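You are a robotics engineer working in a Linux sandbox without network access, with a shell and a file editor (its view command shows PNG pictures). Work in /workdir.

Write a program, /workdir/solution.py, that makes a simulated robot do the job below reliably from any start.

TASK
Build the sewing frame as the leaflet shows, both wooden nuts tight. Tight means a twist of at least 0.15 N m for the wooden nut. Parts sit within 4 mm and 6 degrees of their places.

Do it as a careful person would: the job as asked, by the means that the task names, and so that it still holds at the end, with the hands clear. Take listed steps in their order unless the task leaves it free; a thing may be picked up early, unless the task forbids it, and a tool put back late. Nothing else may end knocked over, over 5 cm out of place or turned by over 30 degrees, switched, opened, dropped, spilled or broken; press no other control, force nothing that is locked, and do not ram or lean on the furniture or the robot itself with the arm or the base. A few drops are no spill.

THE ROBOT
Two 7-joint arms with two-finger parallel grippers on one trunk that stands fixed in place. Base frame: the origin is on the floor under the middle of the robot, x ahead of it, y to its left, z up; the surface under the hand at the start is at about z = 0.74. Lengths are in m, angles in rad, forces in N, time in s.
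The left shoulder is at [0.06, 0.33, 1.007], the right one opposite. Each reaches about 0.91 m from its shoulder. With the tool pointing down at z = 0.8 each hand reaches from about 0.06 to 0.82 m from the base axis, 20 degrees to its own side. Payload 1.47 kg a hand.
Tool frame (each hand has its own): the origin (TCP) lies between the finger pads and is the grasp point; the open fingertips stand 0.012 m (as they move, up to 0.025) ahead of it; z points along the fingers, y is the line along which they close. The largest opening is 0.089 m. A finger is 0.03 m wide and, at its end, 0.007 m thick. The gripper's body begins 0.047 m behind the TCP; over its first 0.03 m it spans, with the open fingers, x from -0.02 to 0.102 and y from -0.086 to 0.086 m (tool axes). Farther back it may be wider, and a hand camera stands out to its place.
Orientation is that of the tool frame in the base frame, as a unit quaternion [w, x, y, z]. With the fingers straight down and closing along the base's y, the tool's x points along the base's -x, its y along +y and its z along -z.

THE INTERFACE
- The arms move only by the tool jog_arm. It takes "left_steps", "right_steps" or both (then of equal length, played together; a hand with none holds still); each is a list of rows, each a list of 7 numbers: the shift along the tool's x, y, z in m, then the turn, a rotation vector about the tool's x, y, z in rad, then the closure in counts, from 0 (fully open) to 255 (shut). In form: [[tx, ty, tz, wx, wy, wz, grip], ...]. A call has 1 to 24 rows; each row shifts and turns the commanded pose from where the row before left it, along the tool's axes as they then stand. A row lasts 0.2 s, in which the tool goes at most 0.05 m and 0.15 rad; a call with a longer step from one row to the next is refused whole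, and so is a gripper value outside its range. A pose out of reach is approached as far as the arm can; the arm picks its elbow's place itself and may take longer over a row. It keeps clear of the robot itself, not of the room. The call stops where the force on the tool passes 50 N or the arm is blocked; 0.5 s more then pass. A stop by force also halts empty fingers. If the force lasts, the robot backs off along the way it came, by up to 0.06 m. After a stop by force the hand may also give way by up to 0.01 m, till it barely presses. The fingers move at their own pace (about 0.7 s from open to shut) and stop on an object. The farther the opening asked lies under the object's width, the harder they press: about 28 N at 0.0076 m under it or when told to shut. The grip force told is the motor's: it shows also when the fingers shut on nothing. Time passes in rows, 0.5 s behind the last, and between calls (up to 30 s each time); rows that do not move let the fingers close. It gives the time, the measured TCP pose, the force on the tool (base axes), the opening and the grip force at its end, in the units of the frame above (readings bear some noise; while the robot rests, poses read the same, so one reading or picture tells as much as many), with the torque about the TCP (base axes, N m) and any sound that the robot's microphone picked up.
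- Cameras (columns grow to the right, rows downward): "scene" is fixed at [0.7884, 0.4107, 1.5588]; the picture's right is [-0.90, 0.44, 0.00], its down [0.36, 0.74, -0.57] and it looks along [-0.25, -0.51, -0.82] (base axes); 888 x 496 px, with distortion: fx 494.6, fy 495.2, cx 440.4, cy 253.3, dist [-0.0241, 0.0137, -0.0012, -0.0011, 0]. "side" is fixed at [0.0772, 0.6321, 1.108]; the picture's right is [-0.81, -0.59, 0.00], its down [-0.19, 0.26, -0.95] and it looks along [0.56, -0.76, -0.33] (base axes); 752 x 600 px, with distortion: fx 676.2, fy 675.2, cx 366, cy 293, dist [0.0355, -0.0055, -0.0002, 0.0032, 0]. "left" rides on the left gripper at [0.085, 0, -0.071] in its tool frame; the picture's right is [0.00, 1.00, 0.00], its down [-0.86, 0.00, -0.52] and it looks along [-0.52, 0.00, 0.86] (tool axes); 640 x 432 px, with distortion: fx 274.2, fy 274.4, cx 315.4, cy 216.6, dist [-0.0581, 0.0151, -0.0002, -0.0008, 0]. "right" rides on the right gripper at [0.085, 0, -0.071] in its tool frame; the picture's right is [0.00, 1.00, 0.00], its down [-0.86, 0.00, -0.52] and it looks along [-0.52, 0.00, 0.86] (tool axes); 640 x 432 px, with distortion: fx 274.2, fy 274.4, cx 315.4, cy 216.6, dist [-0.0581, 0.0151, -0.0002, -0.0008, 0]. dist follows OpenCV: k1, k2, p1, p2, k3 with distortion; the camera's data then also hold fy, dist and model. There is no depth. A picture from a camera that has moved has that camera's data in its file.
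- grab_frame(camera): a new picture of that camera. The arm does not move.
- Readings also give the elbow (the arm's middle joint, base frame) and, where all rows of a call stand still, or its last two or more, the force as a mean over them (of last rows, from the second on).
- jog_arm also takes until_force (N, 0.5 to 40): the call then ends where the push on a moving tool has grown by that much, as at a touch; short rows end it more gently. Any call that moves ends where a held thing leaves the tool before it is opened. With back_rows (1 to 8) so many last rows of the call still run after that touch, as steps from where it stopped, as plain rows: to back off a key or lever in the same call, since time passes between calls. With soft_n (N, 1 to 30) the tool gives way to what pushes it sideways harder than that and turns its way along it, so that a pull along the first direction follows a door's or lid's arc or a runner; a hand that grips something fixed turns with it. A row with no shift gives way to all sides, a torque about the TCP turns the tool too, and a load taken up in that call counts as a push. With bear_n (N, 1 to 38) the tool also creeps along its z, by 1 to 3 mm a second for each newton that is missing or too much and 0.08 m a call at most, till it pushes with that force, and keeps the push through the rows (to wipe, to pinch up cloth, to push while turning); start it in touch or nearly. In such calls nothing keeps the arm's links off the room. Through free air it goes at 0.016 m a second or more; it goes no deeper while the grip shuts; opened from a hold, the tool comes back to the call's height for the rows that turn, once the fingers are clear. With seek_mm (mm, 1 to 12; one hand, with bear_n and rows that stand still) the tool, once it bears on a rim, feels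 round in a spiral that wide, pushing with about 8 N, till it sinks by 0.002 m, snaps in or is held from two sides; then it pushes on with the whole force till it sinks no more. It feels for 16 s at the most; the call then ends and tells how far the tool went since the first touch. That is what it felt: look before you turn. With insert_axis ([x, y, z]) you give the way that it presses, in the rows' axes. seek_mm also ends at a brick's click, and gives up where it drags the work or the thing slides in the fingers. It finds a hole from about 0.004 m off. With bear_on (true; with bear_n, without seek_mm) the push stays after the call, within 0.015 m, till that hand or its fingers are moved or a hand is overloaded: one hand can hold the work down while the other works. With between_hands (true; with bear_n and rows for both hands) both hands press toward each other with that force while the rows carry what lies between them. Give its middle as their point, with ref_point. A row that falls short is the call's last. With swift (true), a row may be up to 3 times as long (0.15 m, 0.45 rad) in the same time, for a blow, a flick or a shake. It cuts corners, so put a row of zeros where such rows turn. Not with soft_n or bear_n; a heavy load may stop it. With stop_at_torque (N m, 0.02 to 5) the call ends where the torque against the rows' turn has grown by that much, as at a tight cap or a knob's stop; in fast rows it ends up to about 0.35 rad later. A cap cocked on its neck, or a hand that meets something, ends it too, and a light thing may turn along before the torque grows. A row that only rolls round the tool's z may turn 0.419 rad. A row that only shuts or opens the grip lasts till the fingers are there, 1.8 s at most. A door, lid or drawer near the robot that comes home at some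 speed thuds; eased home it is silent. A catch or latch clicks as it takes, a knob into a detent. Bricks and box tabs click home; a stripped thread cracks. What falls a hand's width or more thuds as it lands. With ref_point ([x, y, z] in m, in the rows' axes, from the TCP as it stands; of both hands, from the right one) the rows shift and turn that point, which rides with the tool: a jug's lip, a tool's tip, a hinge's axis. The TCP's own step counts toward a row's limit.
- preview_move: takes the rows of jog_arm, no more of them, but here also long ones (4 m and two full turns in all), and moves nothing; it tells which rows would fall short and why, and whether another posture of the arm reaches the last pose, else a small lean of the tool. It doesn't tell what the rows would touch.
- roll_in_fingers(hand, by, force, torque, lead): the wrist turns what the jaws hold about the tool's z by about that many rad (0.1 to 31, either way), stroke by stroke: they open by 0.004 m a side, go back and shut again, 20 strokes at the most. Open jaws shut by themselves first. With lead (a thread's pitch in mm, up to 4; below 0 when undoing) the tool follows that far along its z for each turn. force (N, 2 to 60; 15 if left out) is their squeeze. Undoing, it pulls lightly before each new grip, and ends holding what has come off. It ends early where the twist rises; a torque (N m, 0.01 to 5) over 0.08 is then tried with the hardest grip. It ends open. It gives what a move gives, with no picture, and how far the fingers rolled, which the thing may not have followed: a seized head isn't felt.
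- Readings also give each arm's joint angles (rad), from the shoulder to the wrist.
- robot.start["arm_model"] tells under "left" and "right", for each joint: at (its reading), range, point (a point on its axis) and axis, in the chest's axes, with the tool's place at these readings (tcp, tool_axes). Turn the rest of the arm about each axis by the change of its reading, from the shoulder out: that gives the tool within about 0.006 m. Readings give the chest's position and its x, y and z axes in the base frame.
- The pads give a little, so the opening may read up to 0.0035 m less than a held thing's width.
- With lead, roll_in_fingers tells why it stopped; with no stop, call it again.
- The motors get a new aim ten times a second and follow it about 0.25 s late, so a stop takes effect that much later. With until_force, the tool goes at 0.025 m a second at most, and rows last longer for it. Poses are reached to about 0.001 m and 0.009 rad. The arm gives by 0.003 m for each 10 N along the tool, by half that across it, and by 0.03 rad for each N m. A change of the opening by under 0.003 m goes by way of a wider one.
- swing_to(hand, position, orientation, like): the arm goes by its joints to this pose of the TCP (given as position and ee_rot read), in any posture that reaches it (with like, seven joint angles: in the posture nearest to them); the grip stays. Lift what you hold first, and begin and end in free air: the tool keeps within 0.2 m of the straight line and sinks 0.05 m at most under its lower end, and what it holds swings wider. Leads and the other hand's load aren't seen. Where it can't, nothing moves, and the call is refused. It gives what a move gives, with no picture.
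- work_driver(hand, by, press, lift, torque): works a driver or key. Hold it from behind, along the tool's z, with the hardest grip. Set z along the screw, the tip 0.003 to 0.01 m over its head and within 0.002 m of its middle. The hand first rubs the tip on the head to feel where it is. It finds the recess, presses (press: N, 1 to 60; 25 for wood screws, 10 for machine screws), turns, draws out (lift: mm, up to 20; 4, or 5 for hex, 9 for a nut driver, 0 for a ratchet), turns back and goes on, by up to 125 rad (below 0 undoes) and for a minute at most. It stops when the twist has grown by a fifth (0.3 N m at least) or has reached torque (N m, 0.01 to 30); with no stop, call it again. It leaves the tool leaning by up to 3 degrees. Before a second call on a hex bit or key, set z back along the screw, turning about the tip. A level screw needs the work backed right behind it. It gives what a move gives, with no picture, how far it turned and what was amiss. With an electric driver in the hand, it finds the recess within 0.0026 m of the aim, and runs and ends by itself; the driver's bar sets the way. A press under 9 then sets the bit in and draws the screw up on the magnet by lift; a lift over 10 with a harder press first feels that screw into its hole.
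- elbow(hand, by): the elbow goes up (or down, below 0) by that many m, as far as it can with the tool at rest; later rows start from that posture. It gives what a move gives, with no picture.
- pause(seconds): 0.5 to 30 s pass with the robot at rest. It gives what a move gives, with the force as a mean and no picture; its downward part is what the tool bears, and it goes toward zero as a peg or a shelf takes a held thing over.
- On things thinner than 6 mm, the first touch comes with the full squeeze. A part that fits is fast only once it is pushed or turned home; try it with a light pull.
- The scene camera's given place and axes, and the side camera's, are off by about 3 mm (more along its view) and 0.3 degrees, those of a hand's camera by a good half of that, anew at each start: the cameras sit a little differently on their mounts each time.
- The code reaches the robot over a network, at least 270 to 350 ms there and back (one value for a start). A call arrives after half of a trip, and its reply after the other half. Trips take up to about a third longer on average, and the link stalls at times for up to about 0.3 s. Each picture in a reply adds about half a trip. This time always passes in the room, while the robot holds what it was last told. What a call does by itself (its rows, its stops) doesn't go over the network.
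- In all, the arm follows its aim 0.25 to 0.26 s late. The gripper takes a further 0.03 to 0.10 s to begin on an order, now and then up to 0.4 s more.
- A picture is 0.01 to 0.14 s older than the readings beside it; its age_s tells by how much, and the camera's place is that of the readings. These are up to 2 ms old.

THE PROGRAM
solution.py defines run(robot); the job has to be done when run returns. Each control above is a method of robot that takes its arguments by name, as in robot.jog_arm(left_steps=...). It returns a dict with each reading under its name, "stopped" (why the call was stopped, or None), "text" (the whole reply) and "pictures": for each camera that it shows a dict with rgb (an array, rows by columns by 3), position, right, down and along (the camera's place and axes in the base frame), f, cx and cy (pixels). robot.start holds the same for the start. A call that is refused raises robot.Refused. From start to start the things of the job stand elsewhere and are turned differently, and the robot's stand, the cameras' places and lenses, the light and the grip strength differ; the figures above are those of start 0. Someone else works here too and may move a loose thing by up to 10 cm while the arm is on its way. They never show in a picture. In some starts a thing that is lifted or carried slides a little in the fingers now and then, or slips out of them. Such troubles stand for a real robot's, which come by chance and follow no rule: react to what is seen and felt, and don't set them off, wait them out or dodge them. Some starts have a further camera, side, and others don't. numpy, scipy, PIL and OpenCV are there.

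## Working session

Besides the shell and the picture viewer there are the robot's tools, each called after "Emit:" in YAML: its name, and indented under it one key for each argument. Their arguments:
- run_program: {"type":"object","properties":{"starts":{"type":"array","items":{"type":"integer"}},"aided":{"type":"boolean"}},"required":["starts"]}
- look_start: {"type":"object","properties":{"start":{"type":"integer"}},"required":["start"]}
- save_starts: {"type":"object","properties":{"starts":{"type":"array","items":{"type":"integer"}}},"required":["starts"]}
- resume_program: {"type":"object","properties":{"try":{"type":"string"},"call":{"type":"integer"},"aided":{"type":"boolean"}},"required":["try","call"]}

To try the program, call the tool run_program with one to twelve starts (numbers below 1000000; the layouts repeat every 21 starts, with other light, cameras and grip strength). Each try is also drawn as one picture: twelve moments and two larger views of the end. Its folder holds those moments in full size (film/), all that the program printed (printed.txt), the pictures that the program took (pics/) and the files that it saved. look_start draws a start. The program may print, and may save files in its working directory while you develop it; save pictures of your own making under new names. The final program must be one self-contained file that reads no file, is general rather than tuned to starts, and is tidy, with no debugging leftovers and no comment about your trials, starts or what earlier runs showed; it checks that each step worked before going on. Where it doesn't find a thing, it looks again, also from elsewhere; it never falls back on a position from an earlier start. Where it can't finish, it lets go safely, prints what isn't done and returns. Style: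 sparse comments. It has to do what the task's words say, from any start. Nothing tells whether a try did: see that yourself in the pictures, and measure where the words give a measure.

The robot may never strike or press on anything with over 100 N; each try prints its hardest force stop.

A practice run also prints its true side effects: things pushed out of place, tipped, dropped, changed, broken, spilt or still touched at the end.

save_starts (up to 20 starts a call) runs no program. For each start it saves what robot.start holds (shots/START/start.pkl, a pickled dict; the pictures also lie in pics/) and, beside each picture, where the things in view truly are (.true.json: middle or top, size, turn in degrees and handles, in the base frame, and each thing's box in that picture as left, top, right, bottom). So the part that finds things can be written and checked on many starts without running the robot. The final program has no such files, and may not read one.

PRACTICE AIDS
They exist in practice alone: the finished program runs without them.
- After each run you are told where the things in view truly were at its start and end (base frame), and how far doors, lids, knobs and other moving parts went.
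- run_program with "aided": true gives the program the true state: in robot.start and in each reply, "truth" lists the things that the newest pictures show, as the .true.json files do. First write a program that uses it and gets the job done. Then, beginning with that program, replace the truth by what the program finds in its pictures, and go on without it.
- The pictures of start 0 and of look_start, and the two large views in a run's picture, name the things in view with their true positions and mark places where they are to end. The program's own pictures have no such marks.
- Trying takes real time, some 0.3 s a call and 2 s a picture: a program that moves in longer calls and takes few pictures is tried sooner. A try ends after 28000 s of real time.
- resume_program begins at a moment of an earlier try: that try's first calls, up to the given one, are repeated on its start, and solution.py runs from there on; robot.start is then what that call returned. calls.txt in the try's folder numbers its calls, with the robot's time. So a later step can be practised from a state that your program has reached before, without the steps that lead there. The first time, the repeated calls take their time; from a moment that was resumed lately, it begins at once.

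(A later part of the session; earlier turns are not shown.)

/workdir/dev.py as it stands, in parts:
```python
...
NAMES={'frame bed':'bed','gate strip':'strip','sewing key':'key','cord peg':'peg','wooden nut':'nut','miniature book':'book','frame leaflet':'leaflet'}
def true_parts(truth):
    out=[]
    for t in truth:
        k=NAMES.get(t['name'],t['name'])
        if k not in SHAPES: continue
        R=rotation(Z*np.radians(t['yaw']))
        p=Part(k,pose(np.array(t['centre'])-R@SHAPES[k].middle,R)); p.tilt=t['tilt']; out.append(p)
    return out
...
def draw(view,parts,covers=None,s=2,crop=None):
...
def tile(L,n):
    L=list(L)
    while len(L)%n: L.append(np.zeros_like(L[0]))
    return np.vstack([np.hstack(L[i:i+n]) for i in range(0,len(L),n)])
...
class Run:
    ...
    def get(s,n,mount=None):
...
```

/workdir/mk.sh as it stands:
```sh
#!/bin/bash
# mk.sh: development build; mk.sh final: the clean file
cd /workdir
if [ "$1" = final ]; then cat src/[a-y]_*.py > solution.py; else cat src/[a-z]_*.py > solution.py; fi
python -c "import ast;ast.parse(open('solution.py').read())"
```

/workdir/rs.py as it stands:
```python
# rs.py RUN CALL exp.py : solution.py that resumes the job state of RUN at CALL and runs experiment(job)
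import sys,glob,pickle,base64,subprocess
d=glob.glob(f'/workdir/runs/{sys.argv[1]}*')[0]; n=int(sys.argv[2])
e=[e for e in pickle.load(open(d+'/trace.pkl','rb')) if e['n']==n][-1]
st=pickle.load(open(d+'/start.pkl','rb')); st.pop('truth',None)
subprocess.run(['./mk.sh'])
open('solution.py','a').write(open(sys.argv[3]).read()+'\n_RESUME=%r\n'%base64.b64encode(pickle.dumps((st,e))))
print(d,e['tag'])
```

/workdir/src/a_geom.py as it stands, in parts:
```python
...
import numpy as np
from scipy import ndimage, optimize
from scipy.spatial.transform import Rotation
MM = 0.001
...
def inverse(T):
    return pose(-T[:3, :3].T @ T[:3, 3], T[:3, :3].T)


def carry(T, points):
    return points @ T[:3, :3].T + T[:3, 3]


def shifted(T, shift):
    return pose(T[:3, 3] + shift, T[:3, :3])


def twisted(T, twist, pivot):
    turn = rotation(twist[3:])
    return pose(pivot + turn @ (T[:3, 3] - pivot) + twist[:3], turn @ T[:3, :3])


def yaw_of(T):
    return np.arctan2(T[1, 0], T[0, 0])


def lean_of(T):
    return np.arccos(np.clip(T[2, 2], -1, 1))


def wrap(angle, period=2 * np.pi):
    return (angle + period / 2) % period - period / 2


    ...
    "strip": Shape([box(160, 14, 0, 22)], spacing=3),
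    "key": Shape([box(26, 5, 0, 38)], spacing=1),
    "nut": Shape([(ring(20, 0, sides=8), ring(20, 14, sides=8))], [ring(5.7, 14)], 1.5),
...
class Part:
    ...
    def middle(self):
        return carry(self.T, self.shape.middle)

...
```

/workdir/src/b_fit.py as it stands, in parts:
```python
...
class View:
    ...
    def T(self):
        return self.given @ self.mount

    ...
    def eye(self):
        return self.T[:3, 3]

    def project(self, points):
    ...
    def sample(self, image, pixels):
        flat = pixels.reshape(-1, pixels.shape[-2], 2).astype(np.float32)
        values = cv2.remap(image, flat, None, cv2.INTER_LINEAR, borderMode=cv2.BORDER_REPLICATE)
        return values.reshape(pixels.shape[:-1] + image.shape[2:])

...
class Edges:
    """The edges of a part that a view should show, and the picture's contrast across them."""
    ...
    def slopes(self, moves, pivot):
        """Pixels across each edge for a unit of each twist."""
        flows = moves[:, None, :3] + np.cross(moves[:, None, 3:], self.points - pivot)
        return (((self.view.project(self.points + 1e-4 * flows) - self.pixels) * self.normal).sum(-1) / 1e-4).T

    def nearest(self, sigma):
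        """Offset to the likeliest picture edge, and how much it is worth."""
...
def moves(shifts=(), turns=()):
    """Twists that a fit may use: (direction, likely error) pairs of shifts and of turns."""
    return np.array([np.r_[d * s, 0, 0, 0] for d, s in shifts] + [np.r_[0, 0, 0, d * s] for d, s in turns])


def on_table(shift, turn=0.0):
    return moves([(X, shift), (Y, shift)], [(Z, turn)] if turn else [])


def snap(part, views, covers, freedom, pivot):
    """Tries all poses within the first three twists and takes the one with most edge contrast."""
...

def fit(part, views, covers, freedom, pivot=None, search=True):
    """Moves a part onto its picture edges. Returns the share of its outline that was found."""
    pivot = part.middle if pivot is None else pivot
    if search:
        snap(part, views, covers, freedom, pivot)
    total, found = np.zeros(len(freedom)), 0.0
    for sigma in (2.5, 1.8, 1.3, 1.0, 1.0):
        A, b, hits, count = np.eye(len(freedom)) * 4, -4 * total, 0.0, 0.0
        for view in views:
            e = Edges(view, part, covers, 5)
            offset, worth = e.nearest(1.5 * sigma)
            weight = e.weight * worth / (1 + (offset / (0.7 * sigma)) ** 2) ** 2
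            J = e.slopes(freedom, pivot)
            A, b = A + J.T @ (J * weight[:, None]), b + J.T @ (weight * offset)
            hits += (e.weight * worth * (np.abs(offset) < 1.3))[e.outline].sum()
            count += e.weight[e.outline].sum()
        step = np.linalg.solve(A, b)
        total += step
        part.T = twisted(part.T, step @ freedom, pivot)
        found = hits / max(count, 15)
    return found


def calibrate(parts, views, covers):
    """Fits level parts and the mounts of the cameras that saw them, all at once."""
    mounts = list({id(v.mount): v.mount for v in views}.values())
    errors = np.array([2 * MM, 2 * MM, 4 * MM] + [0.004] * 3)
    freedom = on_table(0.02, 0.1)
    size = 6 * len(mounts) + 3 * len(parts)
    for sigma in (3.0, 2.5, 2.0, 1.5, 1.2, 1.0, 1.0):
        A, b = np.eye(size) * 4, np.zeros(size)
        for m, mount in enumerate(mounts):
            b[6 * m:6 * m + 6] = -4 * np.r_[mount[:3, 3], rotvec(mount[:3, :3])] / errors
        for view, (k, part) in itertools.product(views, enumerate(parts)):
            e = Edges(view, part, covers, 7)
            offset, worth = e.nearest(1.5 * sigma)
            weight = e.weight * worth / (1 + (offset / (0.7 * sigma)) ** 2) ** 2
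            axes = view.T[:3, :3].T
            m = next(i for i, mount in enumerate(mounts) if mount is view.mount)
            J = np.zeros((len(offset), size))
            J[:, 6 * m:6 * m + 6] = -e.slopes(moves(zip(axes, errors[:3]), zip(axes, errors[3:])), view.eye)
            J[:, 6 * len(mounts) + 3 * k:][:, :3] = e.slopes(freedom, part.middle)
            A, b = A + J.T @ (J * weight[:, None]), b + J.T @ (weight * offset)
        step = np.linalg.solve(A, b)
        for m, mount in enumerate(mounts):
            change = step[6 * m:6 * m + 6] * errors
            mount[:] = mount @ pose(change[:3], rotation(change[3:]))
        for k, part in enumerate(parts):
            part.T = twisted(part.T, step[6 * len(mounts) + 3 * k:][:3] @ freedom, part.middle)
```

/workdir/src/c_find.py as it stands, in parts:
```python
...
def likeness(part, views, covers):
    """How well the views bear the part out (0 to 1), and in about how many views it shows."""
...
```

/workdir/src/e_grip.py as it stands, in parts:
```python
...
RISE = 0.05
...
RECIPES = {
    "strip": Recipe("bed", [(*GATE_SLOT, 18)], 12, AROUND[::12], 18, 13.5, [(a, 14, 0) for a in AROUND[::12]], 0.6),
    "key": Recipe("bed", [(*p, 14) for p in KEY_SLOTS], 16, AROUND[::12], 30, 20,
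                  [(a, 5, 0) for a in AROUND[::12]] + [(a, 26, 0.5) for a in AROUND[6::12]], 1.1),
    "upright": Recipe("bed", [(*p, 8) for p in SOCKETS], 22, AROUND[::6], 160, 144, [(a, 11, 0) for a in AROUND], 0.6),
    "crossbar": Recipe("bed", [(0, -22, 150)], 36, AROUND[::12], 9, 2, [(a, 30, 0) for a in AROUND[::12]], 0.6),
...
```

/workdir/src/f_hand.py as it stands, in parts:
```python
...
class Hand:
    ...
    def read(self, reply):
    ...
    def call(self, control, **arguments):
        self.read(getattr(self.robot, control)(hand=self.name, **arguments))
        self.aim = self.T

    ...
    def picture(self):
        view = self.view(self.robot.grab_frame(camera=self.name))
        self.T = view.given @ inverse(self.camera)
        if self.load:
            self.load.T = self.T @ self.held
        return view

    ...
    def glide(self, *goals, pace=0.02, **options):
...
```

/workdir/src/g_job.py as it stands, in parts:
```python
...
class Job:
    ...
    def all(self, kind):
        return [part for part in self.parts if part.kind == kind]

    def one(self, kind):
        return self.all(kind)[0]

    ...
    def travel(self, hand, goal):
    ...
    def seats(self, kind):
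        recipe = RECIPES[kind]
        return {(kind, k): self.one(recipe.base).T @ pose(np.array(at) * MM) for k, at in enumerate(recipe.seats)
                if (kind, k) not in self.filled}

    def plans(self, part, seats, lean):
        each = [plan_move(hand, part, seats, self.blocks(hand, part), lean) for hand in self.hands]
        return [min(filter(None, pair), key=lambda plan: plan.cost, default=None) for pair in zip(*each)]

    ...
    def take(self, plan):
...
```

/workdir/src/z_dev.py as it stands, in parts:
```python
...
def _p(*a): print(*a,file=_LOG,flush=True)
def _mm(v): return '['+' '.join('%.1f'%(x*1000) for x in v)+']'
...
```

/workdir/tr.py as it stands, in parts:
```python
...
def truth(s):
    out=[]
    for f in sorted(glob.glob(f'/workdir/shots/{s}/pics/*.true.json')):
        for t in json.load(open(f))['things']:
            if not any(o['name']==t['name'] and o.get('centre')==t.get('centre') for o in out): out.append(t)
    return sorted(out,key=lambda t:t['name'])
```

View /workdir/runs/010_start2/film.png

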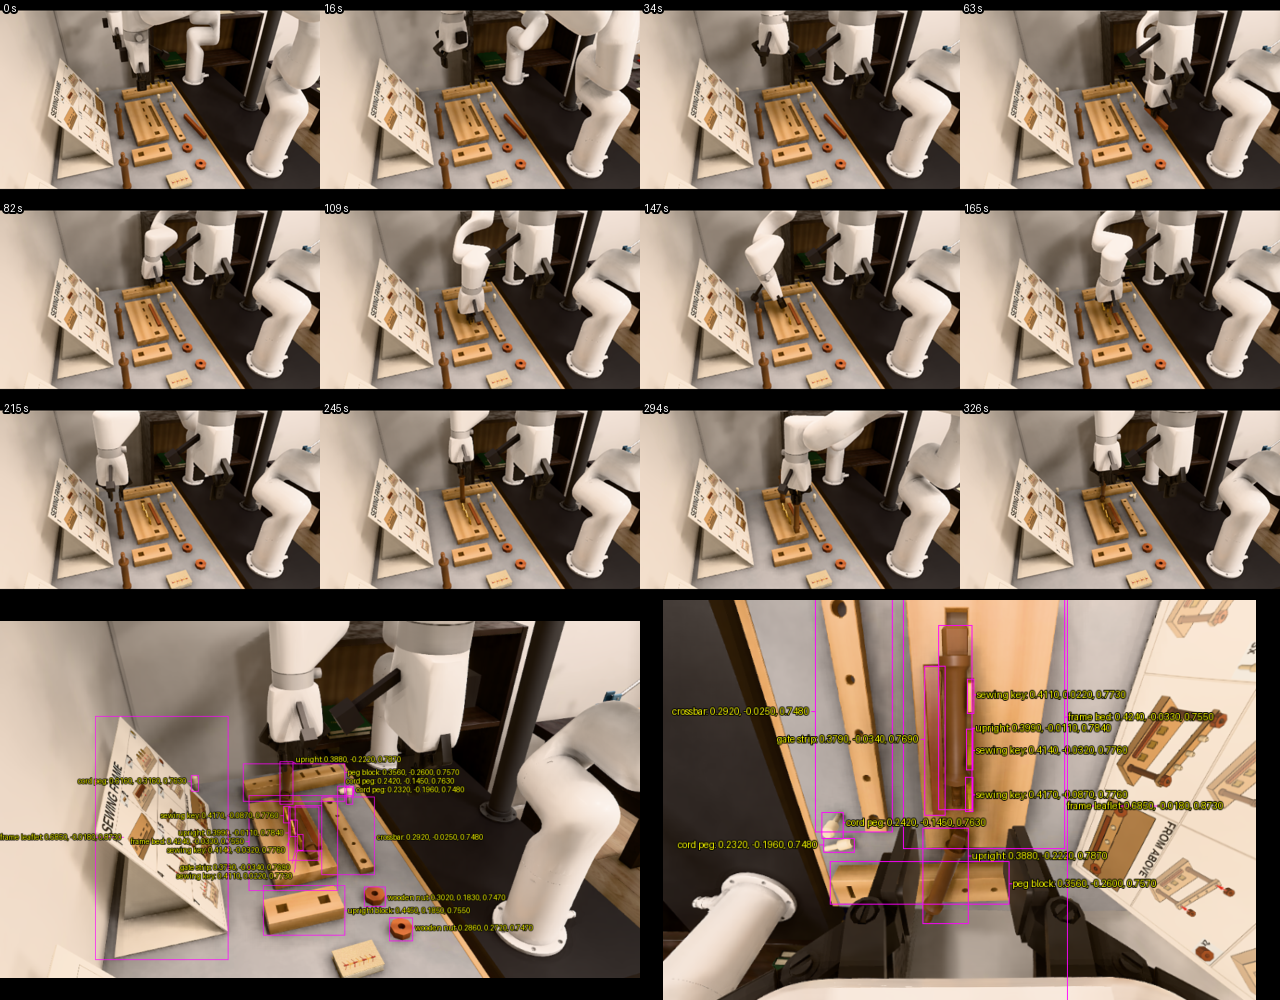

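```bash
cd /workdir && export OMP_NUM_THREADS=1 OPENBLAS_NUM_THREADS=1
python - <<'E'
import pickle,json,glob,numpy as np
for s in range(21):
    d=pickle.load(open(f'shots/{s}/start.pkl','rb'))
    from tr import truth
    t=truth(s)
    t=t if isinstance(t,list) else list(t.values())
    b=[x for x in t if x['name']=='upright block']
    off=(round(b[0]['centre'][0]-0.645,2),round(b[0]['centre'][1]-0.185,2)) if b else None
    print(s,off,d['left_position'],np.round(d['left_joint angles'],1),d['right_position'],np.round(d['right_joint angles'],1))
E
grep -h -i -o "sound[^|]*\|click[^|]*\|thud[^|]*" runs/010_start*/log.txt | sort | uniq -c; grep "#39 \|#53 " runs/010_start2/log.txt | cut -c200-900
```

```text
0 (0.0, 0.0) [0.4321, 0.1657, 1.0613] [ 0.7 -0.3 -0.2  2.  -0.1  1.4 -2.7] [0.4483, -0.2565, 1.0261] [ 1.6 -0.8 -1.1  2.1 -0.7  1.5 -2.3]
1 (0.0, -0.05) [0.3794, 0.0967, 1.0777] [ 0.7 -0.3 -0.   2.  -0.   1.4 -2.5] [0.3988, -0.2347, 1.0462] [ 1.3 -0.7 -0.8  2.2 -0.5  1.5 -2.4]
2 (-0.2, 0.0) [0.4568, 0.0737, 1.0113] [ 0.5 -0.   0.1  1.9  0.   1.2 -2.6] [0.4828, -0.3308, 1.0107] [ 1.3 -0.5 -1.1  2.1 -0.4  1.3 -2.8]
3 None [0.3847, 0.0733, 1.0849] [ 0.8 -0.2 -0.1  1.9 -0.   1.4 -2.4] [0.4653, -0.3872, 1.0008] [-1.  -0.3  0.8  2.2  0.3  1.2  2.8]
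4 (0.0, 0.0) [0.5355, 0.0963, 0.9915] [ 0.   0.2  0.5  1.7 -0.1  1.2 -2.6] [0.3875, -0.253, 1.0709] [ 1.3 -0.7 -0.7  2.2 -0.5  1.6 -2.4]
5 (0.05, -0.05) [0.448, 0.1163, 1.0255] [ 0.7 -0.1 -0.2  2.  -0.   1.3 -2.6] [0.4722, -0.3544, 1.06] [-1.1 -0.4  0.8  2.   0.3  1.4  2.8]
6 None [0.3764, 0.1082, 1.0718] [ 1.1 -0.3 -0.4  2.1 -0.1  1.4 -2.4] [0.589, -0.3018, 0.9943] [-1.1  0.6  1.5  1.7 -0.7  1.4 -2.6]
7 (0.0, -0.05) [0.3774, 0.1048, 1.067] [ 0.9 -0.3 -0.2  2.1 -0.1  1.4 -2.5] [0.4122, -0.2105, 1.0795] [ 1.4 -0.6 -0.8  2.1 -0.4  1.5 -2.4]
8 (0.0, -0.1) [0.4628, 0.0111, 1.09] [ 0.5  0.1  0.2  1.5 -0.   1.5 -2.4] [0.4873, -0.3602, 1.0034] [ 1.3 -0.5 -1.2  2.1 -0.5  1.3 -2.8]
9 (-0.1, 0.0) [0.3817, 0.0877, 1.0671] [ 0.9 -0.3 -0.2  2.  -0.1  1.4 -2.4] [0.4066, -0.2208, 1.0722] [ 1.4 -0.6 -0.8  2.1 -0.4  1.5 -2.4]
10 None [0.4419, 0.1373, 0.9874] [ 0.7 -0.2 -0.2  2.1 -0.   1.1 -2.6] [0.3304, -0.6246, 1.082] [-1.  -0.3  0.1  2.   0.   1.4  2.3]
11 (-0.2, 0.0) [0.4405, 0.1415, 1.0342] [ 0.7 -0.2 -0.2  2.  -0.   1.3 -2.6] [0.4184, -0.1975, 1.0896] [ 1.4 -0.5 -0.8  2.  -0.4  1.5 -2.4]
12 None [0.3792, 0.0983, 1.0743] [ 0.8 -0.3 -0.1  2.  -0.   1.4 -2.5] [0.3994, -0.2337, 1.0562] [ 1.3 -0.7 -0.8  2.2 -0.4  1.5 -2.4]
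13 (0.0, 0.0) [0.4416, 0.1381, 1.0063] [ 0.7 -0.2 -0.2  2.1 -0.   1.2 -2.6] [0.3918, -0.2461, 1.0733] [ 1.3 -0.7 -0.7  2.2 -0.5  1.6 -2.4]
14 (0.05, 0.0) [0.4311, 0.1681, 0.9969] [ 0.7 -0.2 -0.2  2.2 -0.1  1.2 -2.7] [0.4171, -0.2006, 1.0898] [ 1.4 -0.5 -0.8  2.  -0.4  1.5 -2.4]
15 (-0.2, 0.0) [0.4584, 0.0649, 1.0079] [ 0.5  0.   0.1  1.9  0.   1.2 -2.6] [0.4809, -0.3417, 0.9964] [ 1.3 -0.5 -1.1  2.1 -0.5  1.3 -2.7]
16 (0.0, 0.0) [0.3668, 0.1369, 1.0908] [ 1.1 -0.4 -0.4  2.1 -0.2  1.5 -2.4] [0.4399, -0.2195, 1.0873] [ 1.7 -0.7 -1.   1.9 -0.6  1.6 -2.3]
17 (-0.1, 0.0) [0.4443, 0.1295, 1.0413] [ 1.  -0.2 -0.5  2.  -0.1  1.3 -2.6] [0.4071, -0.22, 1.0572] [ 1.4 -0.6 -0.8  2.1 -0.4  1.5 -2.4]
18 (0.0, -0.05) [0.3892, 0.0442, 1.097] [ 0.6 -0.1  0.1  1.8  0.   1.5 -2.4] [0.3867, -0.2538, 1.089] [ 1.3 -0.7 -0.7  2.1 -0.5  1.6 -2.4]
19 (0.05, -0.05) [0.434, 0.1611, 1.0329] [ 0.7 -0.2 -0.2  2.1 -0.1  1.3 -2.7] [0.3986, -0.2356, 1.0961] [ 1.4 -0.7 -0.7  2.1 -0.4  1.6 -2.4]
20 (-0.1, -0.01) [0.4347, 0.1587, 1.053] [ 0.7 -0.2 -0.2  2.  -0.1  1.3 -2.7] [0.4221, -0.1897, 1.0399] [ 1.4 -0.5 -0.8  2.1 -0.4  1.4 -2.4]
6 q7 -0.4 the right tool went since the first touch: [-0.0032, -0.0104, -0.0004]
0.49 q7 0.5 the right tool went since the first touch: [0.0055, -0.0028, -0.0004]
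```

```bash
cd /workdir && export OMP_NUM_THREADS=1 OPENBLAS_NUM_THREADS=1 && python - <<'E'
from dev import *
r=Run('010_start2'); L=[]
def crop(n,kind,near=None,rad=100,s=3):
    v,P=r.get(n)
    p=v.load if v.load is not None and v.load.kind==kind else min([q for q in P if q.kind==kind],key=lambda q:np.linalg.norm(q.middle-v.H['T'][:3,3]))
    return draw(v,[],P,s=s,crop=(p.middle,rad))
L=[crop(7,'strip',rad=200,s=1),crop(13,'key',rad=200,s=4),crop(14,'key',rad=200,s=3),crop(11,'key',rad=200,s=3),crop(21,'upright',rad=200,s=2),crop(22,'upright',rad=200,s=2)]
cv2.imwrite('v/a.png',tile(L,3))
E
```

```text
(no output)
```

View /workdir/v/a.png

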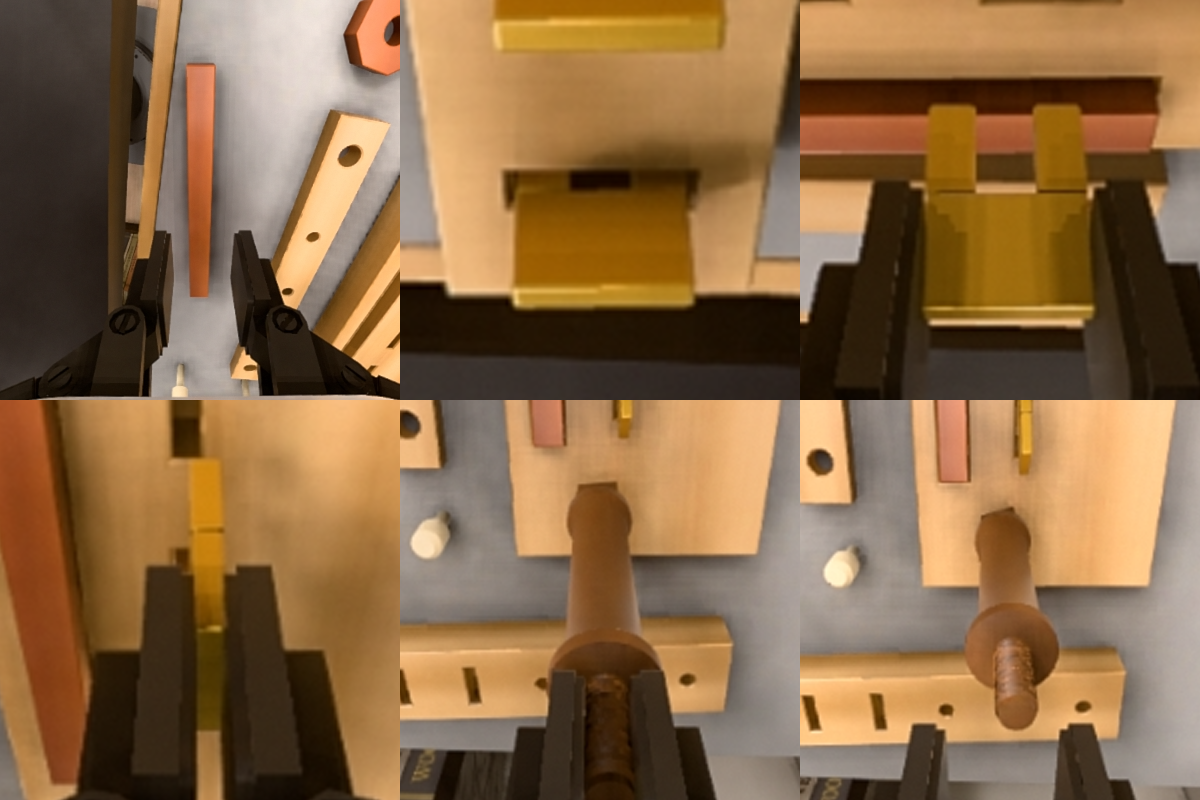

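```bash
cd /workdir && export OMP_NUM_THREADS=1 OPENBLAS_NUM_THREADS=1 && python - <<'E'
p='src/b_fit.py'; s=open(p).read()
old=s[s.index('def fit(part'):s.index('def calibrate')]
new='''def fit(part, views, covers, freedom, pivot=None):
    """Moves a part onto its picture edges. Returns the share of them that was met, in the worst direction."""
    pivot = part.middle if pivot is None else pivot
    snap(part, views, covers, freedom, pivot)
    total, prior = np.zeros(len(freedom)), 4 * np.eye(len(freedom))
    for sigma in (2.5, 1.8, 1.3, 1.0, 1.0):
        A, b, met, due = prior, -prior @ total, prior, prior
        for view in views:
            e = Edges(view, part, covers, 5)
            offset, worth = e.nearest(1.5 * sigma)
            weight = e.weight * worth / (1 + (offset / (0.7 * sigma)) ** 2) ** 2
            J = e.slopes(freedom, pivot)
            A, b = A + J.T @ (J * weight[:, None]), b + J.T @ (weight * offset)
            telling = J.T * e.weight * (e.outline | e.rim)
            met, due = met + telling * worth * (np.abs(offset) < 1.5) @ J, due + telling @ J
        step = np.linalg.solve(A, b)
        total += step
        part.T = twisted(part.T, step @ freedom, pivot)
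    return linalg.eigvalsh(met, due)[0]


'''
s=s.replace(old,new); open(p,'w').write(s)
p='src/a_geom.py'; s=open(p).read()
s=s.replace("from scipy import ndimage, optimize","from scipy import linalg, ndimage, optimize")
open(p,'w').write(s)
E
python - <<'E'
from dev import *
r=Run('010_start2')
v,P=r.get(14); k=v.load
fit(k,[v],[],moves([(Z,.003),(v.H['T'][:3,1],.002)],[(v.H['T'][:3,1],.03)]))
f=np.sign((v.eye-k.middle)@k.T[:3,1])*2.5
for x in (-9,9):
    z=np.arange(10,26,.5); pts=carry(k.T,np.c_[np.full(len(z),x),np.full(len(z),f),z]*MM)
    print(x,z[v.sample(v.features,v.project(pts))[:,0].argmin()])
x=np.arange(-15,15,.5); pts=carry(k.T,np.c_[x,np.full(len(x),f),np.full(len(x),6)]*MM)
g=np.linalg.norm(np.diff(v.sample(v.features,v.project(pts)),axis=0),axis=1); print([(a+.25,int(b)) for a,b in zip(x,g) if b>25])
E
```

```text
-9 17.5
9 25.5
[(np.float64(-13.25), 28), (np.float64(-12.75), 28), (np.float64(-5.25), 27), (np.float64(-4.75), 27), (np.float64(4.75), 30), (np.float64(5.25), 29), (np.float64(12.75), 27)]
```

```bash
cd /workdir && export OMP_NUM_THREADS=1 OPENBLAS_NUM_THREADS=1 && sed -i 's/"key": Shape(\[box(26, 5, 0, 38)\], spacing=1),/"key": Shape([box(26, 5, 18, 38), box(8, 5, 0, 18, -9), box(8, 5, 0, 18, 9)], spacing=1),/' src/a_geom.py && cat > t11.py <<'E'
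from dev import *
import sys
def err(p,truth):
    c=[t for t in truth if NAMES.get(t['name'],t['name'])==p.kind and 'centre' in t]
    t=min(c,key=lambda t:np.linalg.norm(np.array(t['centre'])-p.middle))
    per={'nut':45,'upright':90,'peg':1}.get(p.kind,180)
    return (np.array(t['centre'])-p.middle)*1000, wrap(t['yaw']-np.degrees(yaw_of(p.T)),per), t['tilt']
for name in sys.argv[1:]:
  r=Run(name)
  for e in r.pics:
    v,P=r.get(e['pics'])
    if v.load is None: continue
    p=v.load; T=v.H['T']; x,y=T[:3,0],T[:3,1]
    e0=err(p,e['truth']); T0=p.T.copy()
    pivot=carry(p.T,Z*RECIPES[p.kind].pinch*MM)
    out=''
    for fr in (moves([(Z,.012),(y,.0015)],[(y,.06)]), moves([(Z,.012),(y,.0015)],[(y,.06)]+[(Z,.05)]).tolist()+moves([(x,.0005)]).tolist()):
        p.T=T0; s=fit(p,[v],P,np.array(fr),pivot); e1=err(p,e['truth'])
        out+=' | s%.2f l%.2f %s y%.1f t%.1f'%(s,likeness(p,[v],P)[0],(T[:3,:3].T@e1[0]).round(1),e1[1],np.degrees(lean_of(p.T)))
    b=[q for q in P if q.kind=='bed'][0]; sb=fit(b,[v],P,on_table(.004,.02))
    print(name[-7:],e['pics'],p.kind[:5],(T[:3,:3].T@e0[0]).round(1),'y%.1f t%d'%e0[1:],out,'bed %.2f'%sb,(T[:3,:3].T@err(b,e['truth'])[0]).round(1))
E
python t11.py 009 010_start16 010_start2
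```

```text
009 8 strip [-0.1  1.2  0.1] y0.1 t0  | s0.98 l0.88 [-0.1 -0.   1. ] y0.1 t0.1 | s0.97 l0.86 [-0.1  0.   0.9] y0.2 t0.0 bed 0.96 [-0.3 -0.3 -0. ]
009 11 key [1.3 0.6 0.3] y0.5 t0  | s0.80 l0.87 [ 1.4 -0.6  0.7] y0.5 t0.4 | s0.79 l0.87 [ 1.3 -0.6  0.8] y0.4 t0.4 bed 0.98 [0.5 0.2 0. ]
009 14 key [ 1.3  1.1 -0.3] y-0.6 t0  | s0.97 l0.97 [ 1.7  0.1 -0.3] y-0.6 t2.1 | s0.97 l0.97 [ 1.7  0.1 -0.3] y-0.3 t2.0 bed 0.79 [0.4 0.1 0. ]
009 17 key [-0.2  1.1 -0.3] y0.3 t0  | s0.70 l0.87 [-0.1 -0.1  0.4] y0.3 t1.4 | s0.94 l0.89 [-0.  -0.   0.4] y0.5 t1.4 bed 0.95 [-0.6 -0.2 -0. ]
009 21 uprig [ 0.3 -0.   0.4] y13.0 t0  | s0.53 l0.57 [-0.2 -0.7  0.9] y13.0 t0.5 | s0.53 l0.57 [-0.2 -0.7  0.9] y12.9 t0.5 bed 0.99 [0.1 0.  0. ]
009 25 uprig [-0.2  0.4 -0.1] y0.2 t0  | s0.65 l0.52 [-3.2  0.   0.5] y0.2 t2.1 | s0.56 l0.54 [-3.   0.1  0.1] y0.5 t2.1 bed 0.89 [0.1 0.4 0. ]
009 28 cross [-0.8  0.6 -0.4] y0.1 t0  | s0.92 l0.91 [-0.8 -0.6 -0.1] y0.1 t0.1 | s0.68 l0.90 [-0.7 -0.5 -0.2] y0.3 t0.1 bed 0.88 [-0.4  0.2 -0.1]
start16 8 strip [-0.2  0.2  0.2] y-0.0 t0  | s0.99 l0.90 [-0.3 -1.1  1. ] y-0.0 t0.5 | s0.97 l0.91 [-0.4 -1.   0.9] y0.1 t0.4 bed 0.92 [-0.7 -0.6 -0. ]
start16 11 key [0.8 0.7 0. ] y0.3 t0  | s0.93 l0.95 [ 1.1 -0.4  0.1] y0.3 t1.3 | s0.92 l0.95 [ 1.1 -0.4  0.2] y0.3 t1.3 bed 0.96 [0.3 0.1 0. ]
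start16 14 key [1.2 0.8 0.2] y0.1 t0  | s0.91 l0.93 [ 1.5 -0.4 -0.3] y0.1 t1.4 | s0.93 l0.95 [ 1.5 -0.4 -0.3] y0.6 t1.5 bed 0.80 [ 0.2 -0.2  0. ]
start16 17 key [-0.2  0.9  0.1] y0.2 t0  | s0.70 l0.87 [ 0.3 -0.4  0.8] y0.2 t2.2 | s0.68 l0.87 [ 0.3 -0.3  0.8] y0.5 t2.2 bed 0.97 [-0.5 -0.6 -0. ]
start16 21 uprig [-0.5  0.3 -0.3] y3.3 t0  | s0.45 l0.41 [-3.5 -0.6  2.3] y3.3 t2.7 | s0.44 l0.42 [-3.4 -0.6  2.2] y3.6 t2.7 bed 0.99 [-0.3 -0.2 -0. ]
start16 25 uprig [-0.9 -0.2  0. ] y11.0 t0  | s0.46 l0.45 [-3.5  0.1  2.1] y10.9 t1.6 | s0.45 l0.46 [-3.4  0.1  2. ] y10.9 t1.7 bed 0.86 [-0.1  0.3 -0. ]
start16 28 cross [-0.8  1.   0.1] y0.0 t0  | s0.92 l0.80 [-0.9 -0.5  0.4] y0.0 t0.3 | s0.68 l0.91 [-0.7 -0.3  0.2] y0.3 t0.5 bed 0.87 [-0.8  0.1 -0.1]
_start2 8 strip [-1.4  0.8 -0.5] y-0.1 t0  | s0.96 l0.95 [-1.4 -0.1  0.2] y-0.1 t0.3 | s0.93 l0.96 [-1.3  0.   0. ] y0.1 t0.2 bed 0.95 [-1.2 -0.4 -0. ]
_start2 11 key [-0.7  1.2  4.1] y-0.2 t0  | s0.77 l0.87 [-1.   0.4  1.1] y-0.2 t1.3 | s0.74 l0.87 [-0.9  0.3  1. ] y-0.6 t1.5 bed 0.98 [-0.9 -0.3  0.2]
_start2 14 key [-0.6  0.9 -0.1] y-0.2 t0  | s0.96 l0.98 [-0.3  0.2  1.1] y-0.2 t0.5 | s0.91 l0.98 [-0.3  0.2  1. ] y-0.0 t0.6 bed 0.11 [ 0.8 12.9 -0.3]
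_start2 17 key [-1.2  0.2 -0.1] y-0.2 t0  | s0.86 l0.82 [-1.  -0.6  0.4] y-0.2 t0.6 | s0.84 l0.83 [-0.9 -0.7  0.4] y-0.4 t0.7 bed 0.06 [-12.    0.    4.4]
_start2 21 uprig [-0.1  0.8  8.5] y4.8 t0  | s0.32 l0.63 [-1.6  0.1  7. ] y4.8 t1.3 | s0.27 l0.63 [-1.6  0.2  7. ] y4.5 t1.3 bed 0.10 [-11.8  -0.1   0. ]
_start2 25 uprig [-0.1 -1.1 -0.4] y-1.6 t0  | s0.48 l0.57 [ 0.1 -1.2  0.2] y-1.6 t0.2 | s0.46 l0.56 [ 0.2 -1.2  0. ] y-1.4 t0.1 bed 0.13 [-5.   4.3  0. ]
_start2 28 cross [-1.4  1.  -0.2] y-0.1 t3  | s0.47 l0.45 [-1.3  1.   0.2] y-0.1 t2.7 | s0.56 l0.60 [-1.4  0.8  0.7] y-0.4 t2.0 bed 0.31 [-5.2  0.2  0. ]
```

```bash
cd /workdir && export OMP_NUM_THREADS=1 OPENBLAS_NUM_THREADS=1 && grep -A4 "pic19\|pic23" runs/010_start16/log.txt | grep "fit\|study" | cut -c1-150; grep "< take upr\|held upr\|< put upr" runs/010_start16/log.txt; python - <<'E'
from dev import *
L=[]
for name,n in (('010_start16',19),('010_start16',23),('010_start16',21),('010_start16',25),('010_start2',21),('010_start2',25)):
    r=Run(name); v,P=r.get(n)
    U=[q for q in true_parts(v.e['truth']) if q.kind=='upright']
    u=min(U,key=lambda q:np.linalg.norm(v.project(q.middle)-[320,216]))
    if v.load is None:
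        fit(u,[v],[],on_table(.003))
        L.append(draw(v,[u],[u],s=5,crop=(carry(u.T,Z*.02),200)))
    else: L.append(draw(v,[u],[u],s=3,crop=(carry(u.T,Z*.095),200)))
cv2.imwrite('v/a.png',tile(L,3))
E
```

```text
    fit 0.82 moved [0.3 -0.9 0.0] [0.  0.  2.5] upright true-belief [-0.3 0.8 0.0] yaw 3.8 tilt 0/0.0
    fit 0.77 moved [0.1 0.0 0.0] [0.  0.  1.8] 
< study upright true-belief [-0.4 0.8 0.0] yaw 2.0 tilt 0/0.0 
    fit 0.70 moved [-0.6 0.5 0.0] [0.  0.  3.1] upright true-belief [-0.1 -1.3 0.0] yaw 40.9 tilt 0/0.0
    fit 0.72 moved [-0.1 -0.0 0.0] [ 0.   0.  29.9] 
< study upright true-belief [-0.0 -1.2 0.0] yaw 11.0 tilt 0/0.0 
< take upright true-belief [0.4 -0.0 0.1] yaw 3.3 tilt 0/0.1 
    held upright true-belief [-0.5 -0.4 0.3] yaw 3.3 tilt 0/0.3
< put upright true-belief [-1.7 0.7 0.1] yaw 2.3 tilt 0/0.1 
< take upright true-belief [-0.1 0.4 -0.3] yaw 11.0 tilt 0/0.3 
    held upright true-belief [-0.5 0.7 -0.2] yaw 11.0 tilt 0/0.1
< put upright true-belief [0.7 -0.1 0.4] yaw 2.4 tilt 0/0.1 
```

View /workdir/v/a.png

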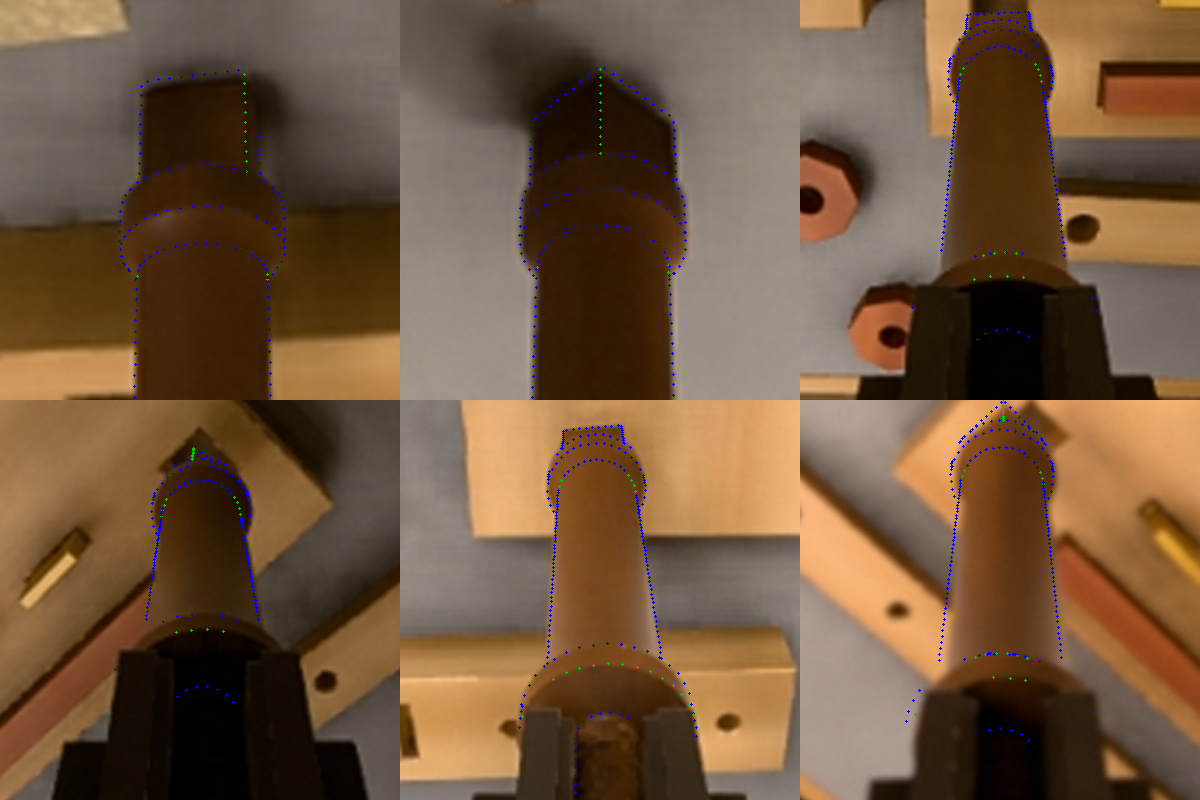

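```bash
cd /workdir && grep -n "< put crossbar" -B2 runs/010_start16/log.txt | cut -c1-120; cat > exp.py <<'E'
def experiment(job):
    for t in _S['truth']:
        _p(t['name'],t.get('centre'))
    part=min(job.all('nut'),key=lambda p:-p.middle[1])
    name=('nut',1)
    plan=job.plans(part,[job.seats('nut')[name]],0)[0]
    hand=plan.hand
    job.take(plan)
    base=job.one('crossbar')
    job.travel(hand, shifted(plan.seat @ inverse(hand.held), Z * RISE))
    seat = inverse(base.T) @ plan.seat
    view=hand.picture()
    fit(base,[view],job.parts,on_table(0.004,0.02))
    fit(part,[view],job.parts,moves([(Z,.005),(hand.T[:3,1],.0015)],[(hand.T[:3,1],.05)]))
    hand.held=inverse(hand.T)@part.T
    goal = base.T @ seat @ inverse(hand.held)
    _p('goal',_mm(goal[:3,3]))
    hand.glide(shifted(goal,Z*0.025))
    hand.glide(goal,pace=0.003,until_force=4)
    hand.picture()
    hand.load=None
    for _ in range(5):
        hand.call("roll_in_fingers", by=12.5, torque=0.25, lead=2.0)
        _p(hand.text[:1500] if _==0 else '')
        hand.picture()
E
python rs.py 010_start16 114 exp.py
```

```text
204-  #113 t240 jog_ r n4  [581.1 -9.4 968.5] F[-1.3, -0.3, -0.3] M[0.02, -0.01, 0.01] w43.5 q3 0.69 q7 -0.9 
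205-  #114 pic29 right
206:< put crossbar true-belief [-0.2 -0.6 -0.1] yaw 0.1 tilt 0/0.2 
/workdir/runs/010_start16 put
```

Emit:
resume_program:
  try: "010_start16"
  call: 114
  aided: true

```text
start 16: the program ran to its end; ended at 255 s after 1 calls; force stops 0; side effects: none; picture: runs/011_start16/film.png
truly, at the start (base frame, m): frame bed middle [0.603, -0.005, 0.755], turned -89.0 degrees; upright middle [0.707, 0.266, 0.828], turned -140.0 degrees; upright middle [0.63, 0.249, 0.828], turned 94.0 degrees; crossbar middle [0.485, -0.04, 0.748], turned -93.0 degrees; gate strip middle [0.417, -0.073, 0.751], turned -88.0 degrees; sewing key middle [0.435, -0.236, 0.777], turned -91.0 degrees; cord peg middle [0.732, -0.061, 0.763], turned 21.0 degrees; sewing key middle [0.479, -0.236, 0.777], turned -91.0 degrees; cord peg middle [0.73, -0.157, 0.763], turned -128.0 degrees; sewing key middle [0.523, -0.237, 0.777], turned -91.0 degrees; cord peg middle [0.725, 0.046, 0.763], turned -175.0 degrees; wooden nut middle [0.433, 0.154, 0.747], turned -9.0 degrees; wooden nut middle [0.501, 0.184, 0.747], turned -137.0 degrees; peg block middle [0.545, -0.237, 0.757], turned -91.0 degrees; upright block middle [0.645, 0.185, 0.755], turned -90.0 degrees; miniature book middle [0.585, 0.315, 0.749], turned -87.0 degrees
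truly, at the end (base frame, m): frame bed middle [0.607, -0.021, 0.755], turned -91.0 degrees; upright middle [0.485, -0.08, 0.77], turned -118.0 degrees; upright middle [0.585, -0.014, 0.785], turned -3.0 degrees; crossbar middle [0.49, 0.054, 0.755], turned -124.0 degrees; gate strip middle [0.562, -0.02, 0.769], turned -91.0 degrees; sewing key middle [0.432, -0.237, 0.777], turned -91.0 degrees; cord peg middle [0.732, -0.061, 0.763], turned 21.0 degrees; sewing key middle [0.598, -0.02, 0.776], turned -97.0 degrees; cord peg middle [0.73, -0.157, 0.763], turned -128.0 degrees; sewing key middle [0.521, -0.239, 0.777], turned -91.0 degrees; cord peg middle [0.725, 0.046, 0.763], turned -175.0 degrees; wooden nut middle [0.433, 0.154, 0.747], turned -9.0 degrees; wooden nut middle [0.501, 0.184, 0.747], turned -137.0 degrees; endpaper sheet middle [0.01, -0.615, 1.06]
truly, parts that move: brown mailer right front ear turns from 90 (shut) to 0 (open) degrees: -0 at the start, -0 to -0 on the way, -0 at the end; brown mailer right inner wall turns from 90 (shut) to 0 (open) degrees: -0 at the start, -0 to -0 on the way, -0 at the end; cover of the sketches book turns from 0 (shut) to 178 (open) degrees: -0 at the start, -0 to -0 on the way, -0 at the end; cover of the day book book turns from 0 (shut) to 178 (open) degrees: -0 at the start, -0 to -0 on the way, -0 at the end
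iment(job)
    ~~~~~~~~~~^^^^^
  File "solution.py", line 1234, in experiment
    job.take(plan)
    ~~~~~~~~^^^^^^
  File "solution.py", line 1177, in f
    try: r=g(self,*a,**k)
           ~^^^^^^^^^^^^^
  File "solution.py", line 1073, in take
    self.travel(hand, shifted(part.T @ grip.T, Z * RISE))
    ~~~~~~~~~~~^^^^^^^^^^^^^^^^^^^^^^^^^^^^^^^^^^^^^^^^^^
  File "solution.py", line 962, in travel
    self.travel(other, other.home)
    ~~~~~~~~~~~^^^^^^^^^^^^^^^^^^^
  File "solution.py", line 967, in travel
    raise Trouble("a move was cut short")
<run_path>.Trouble: a move was cut short
```

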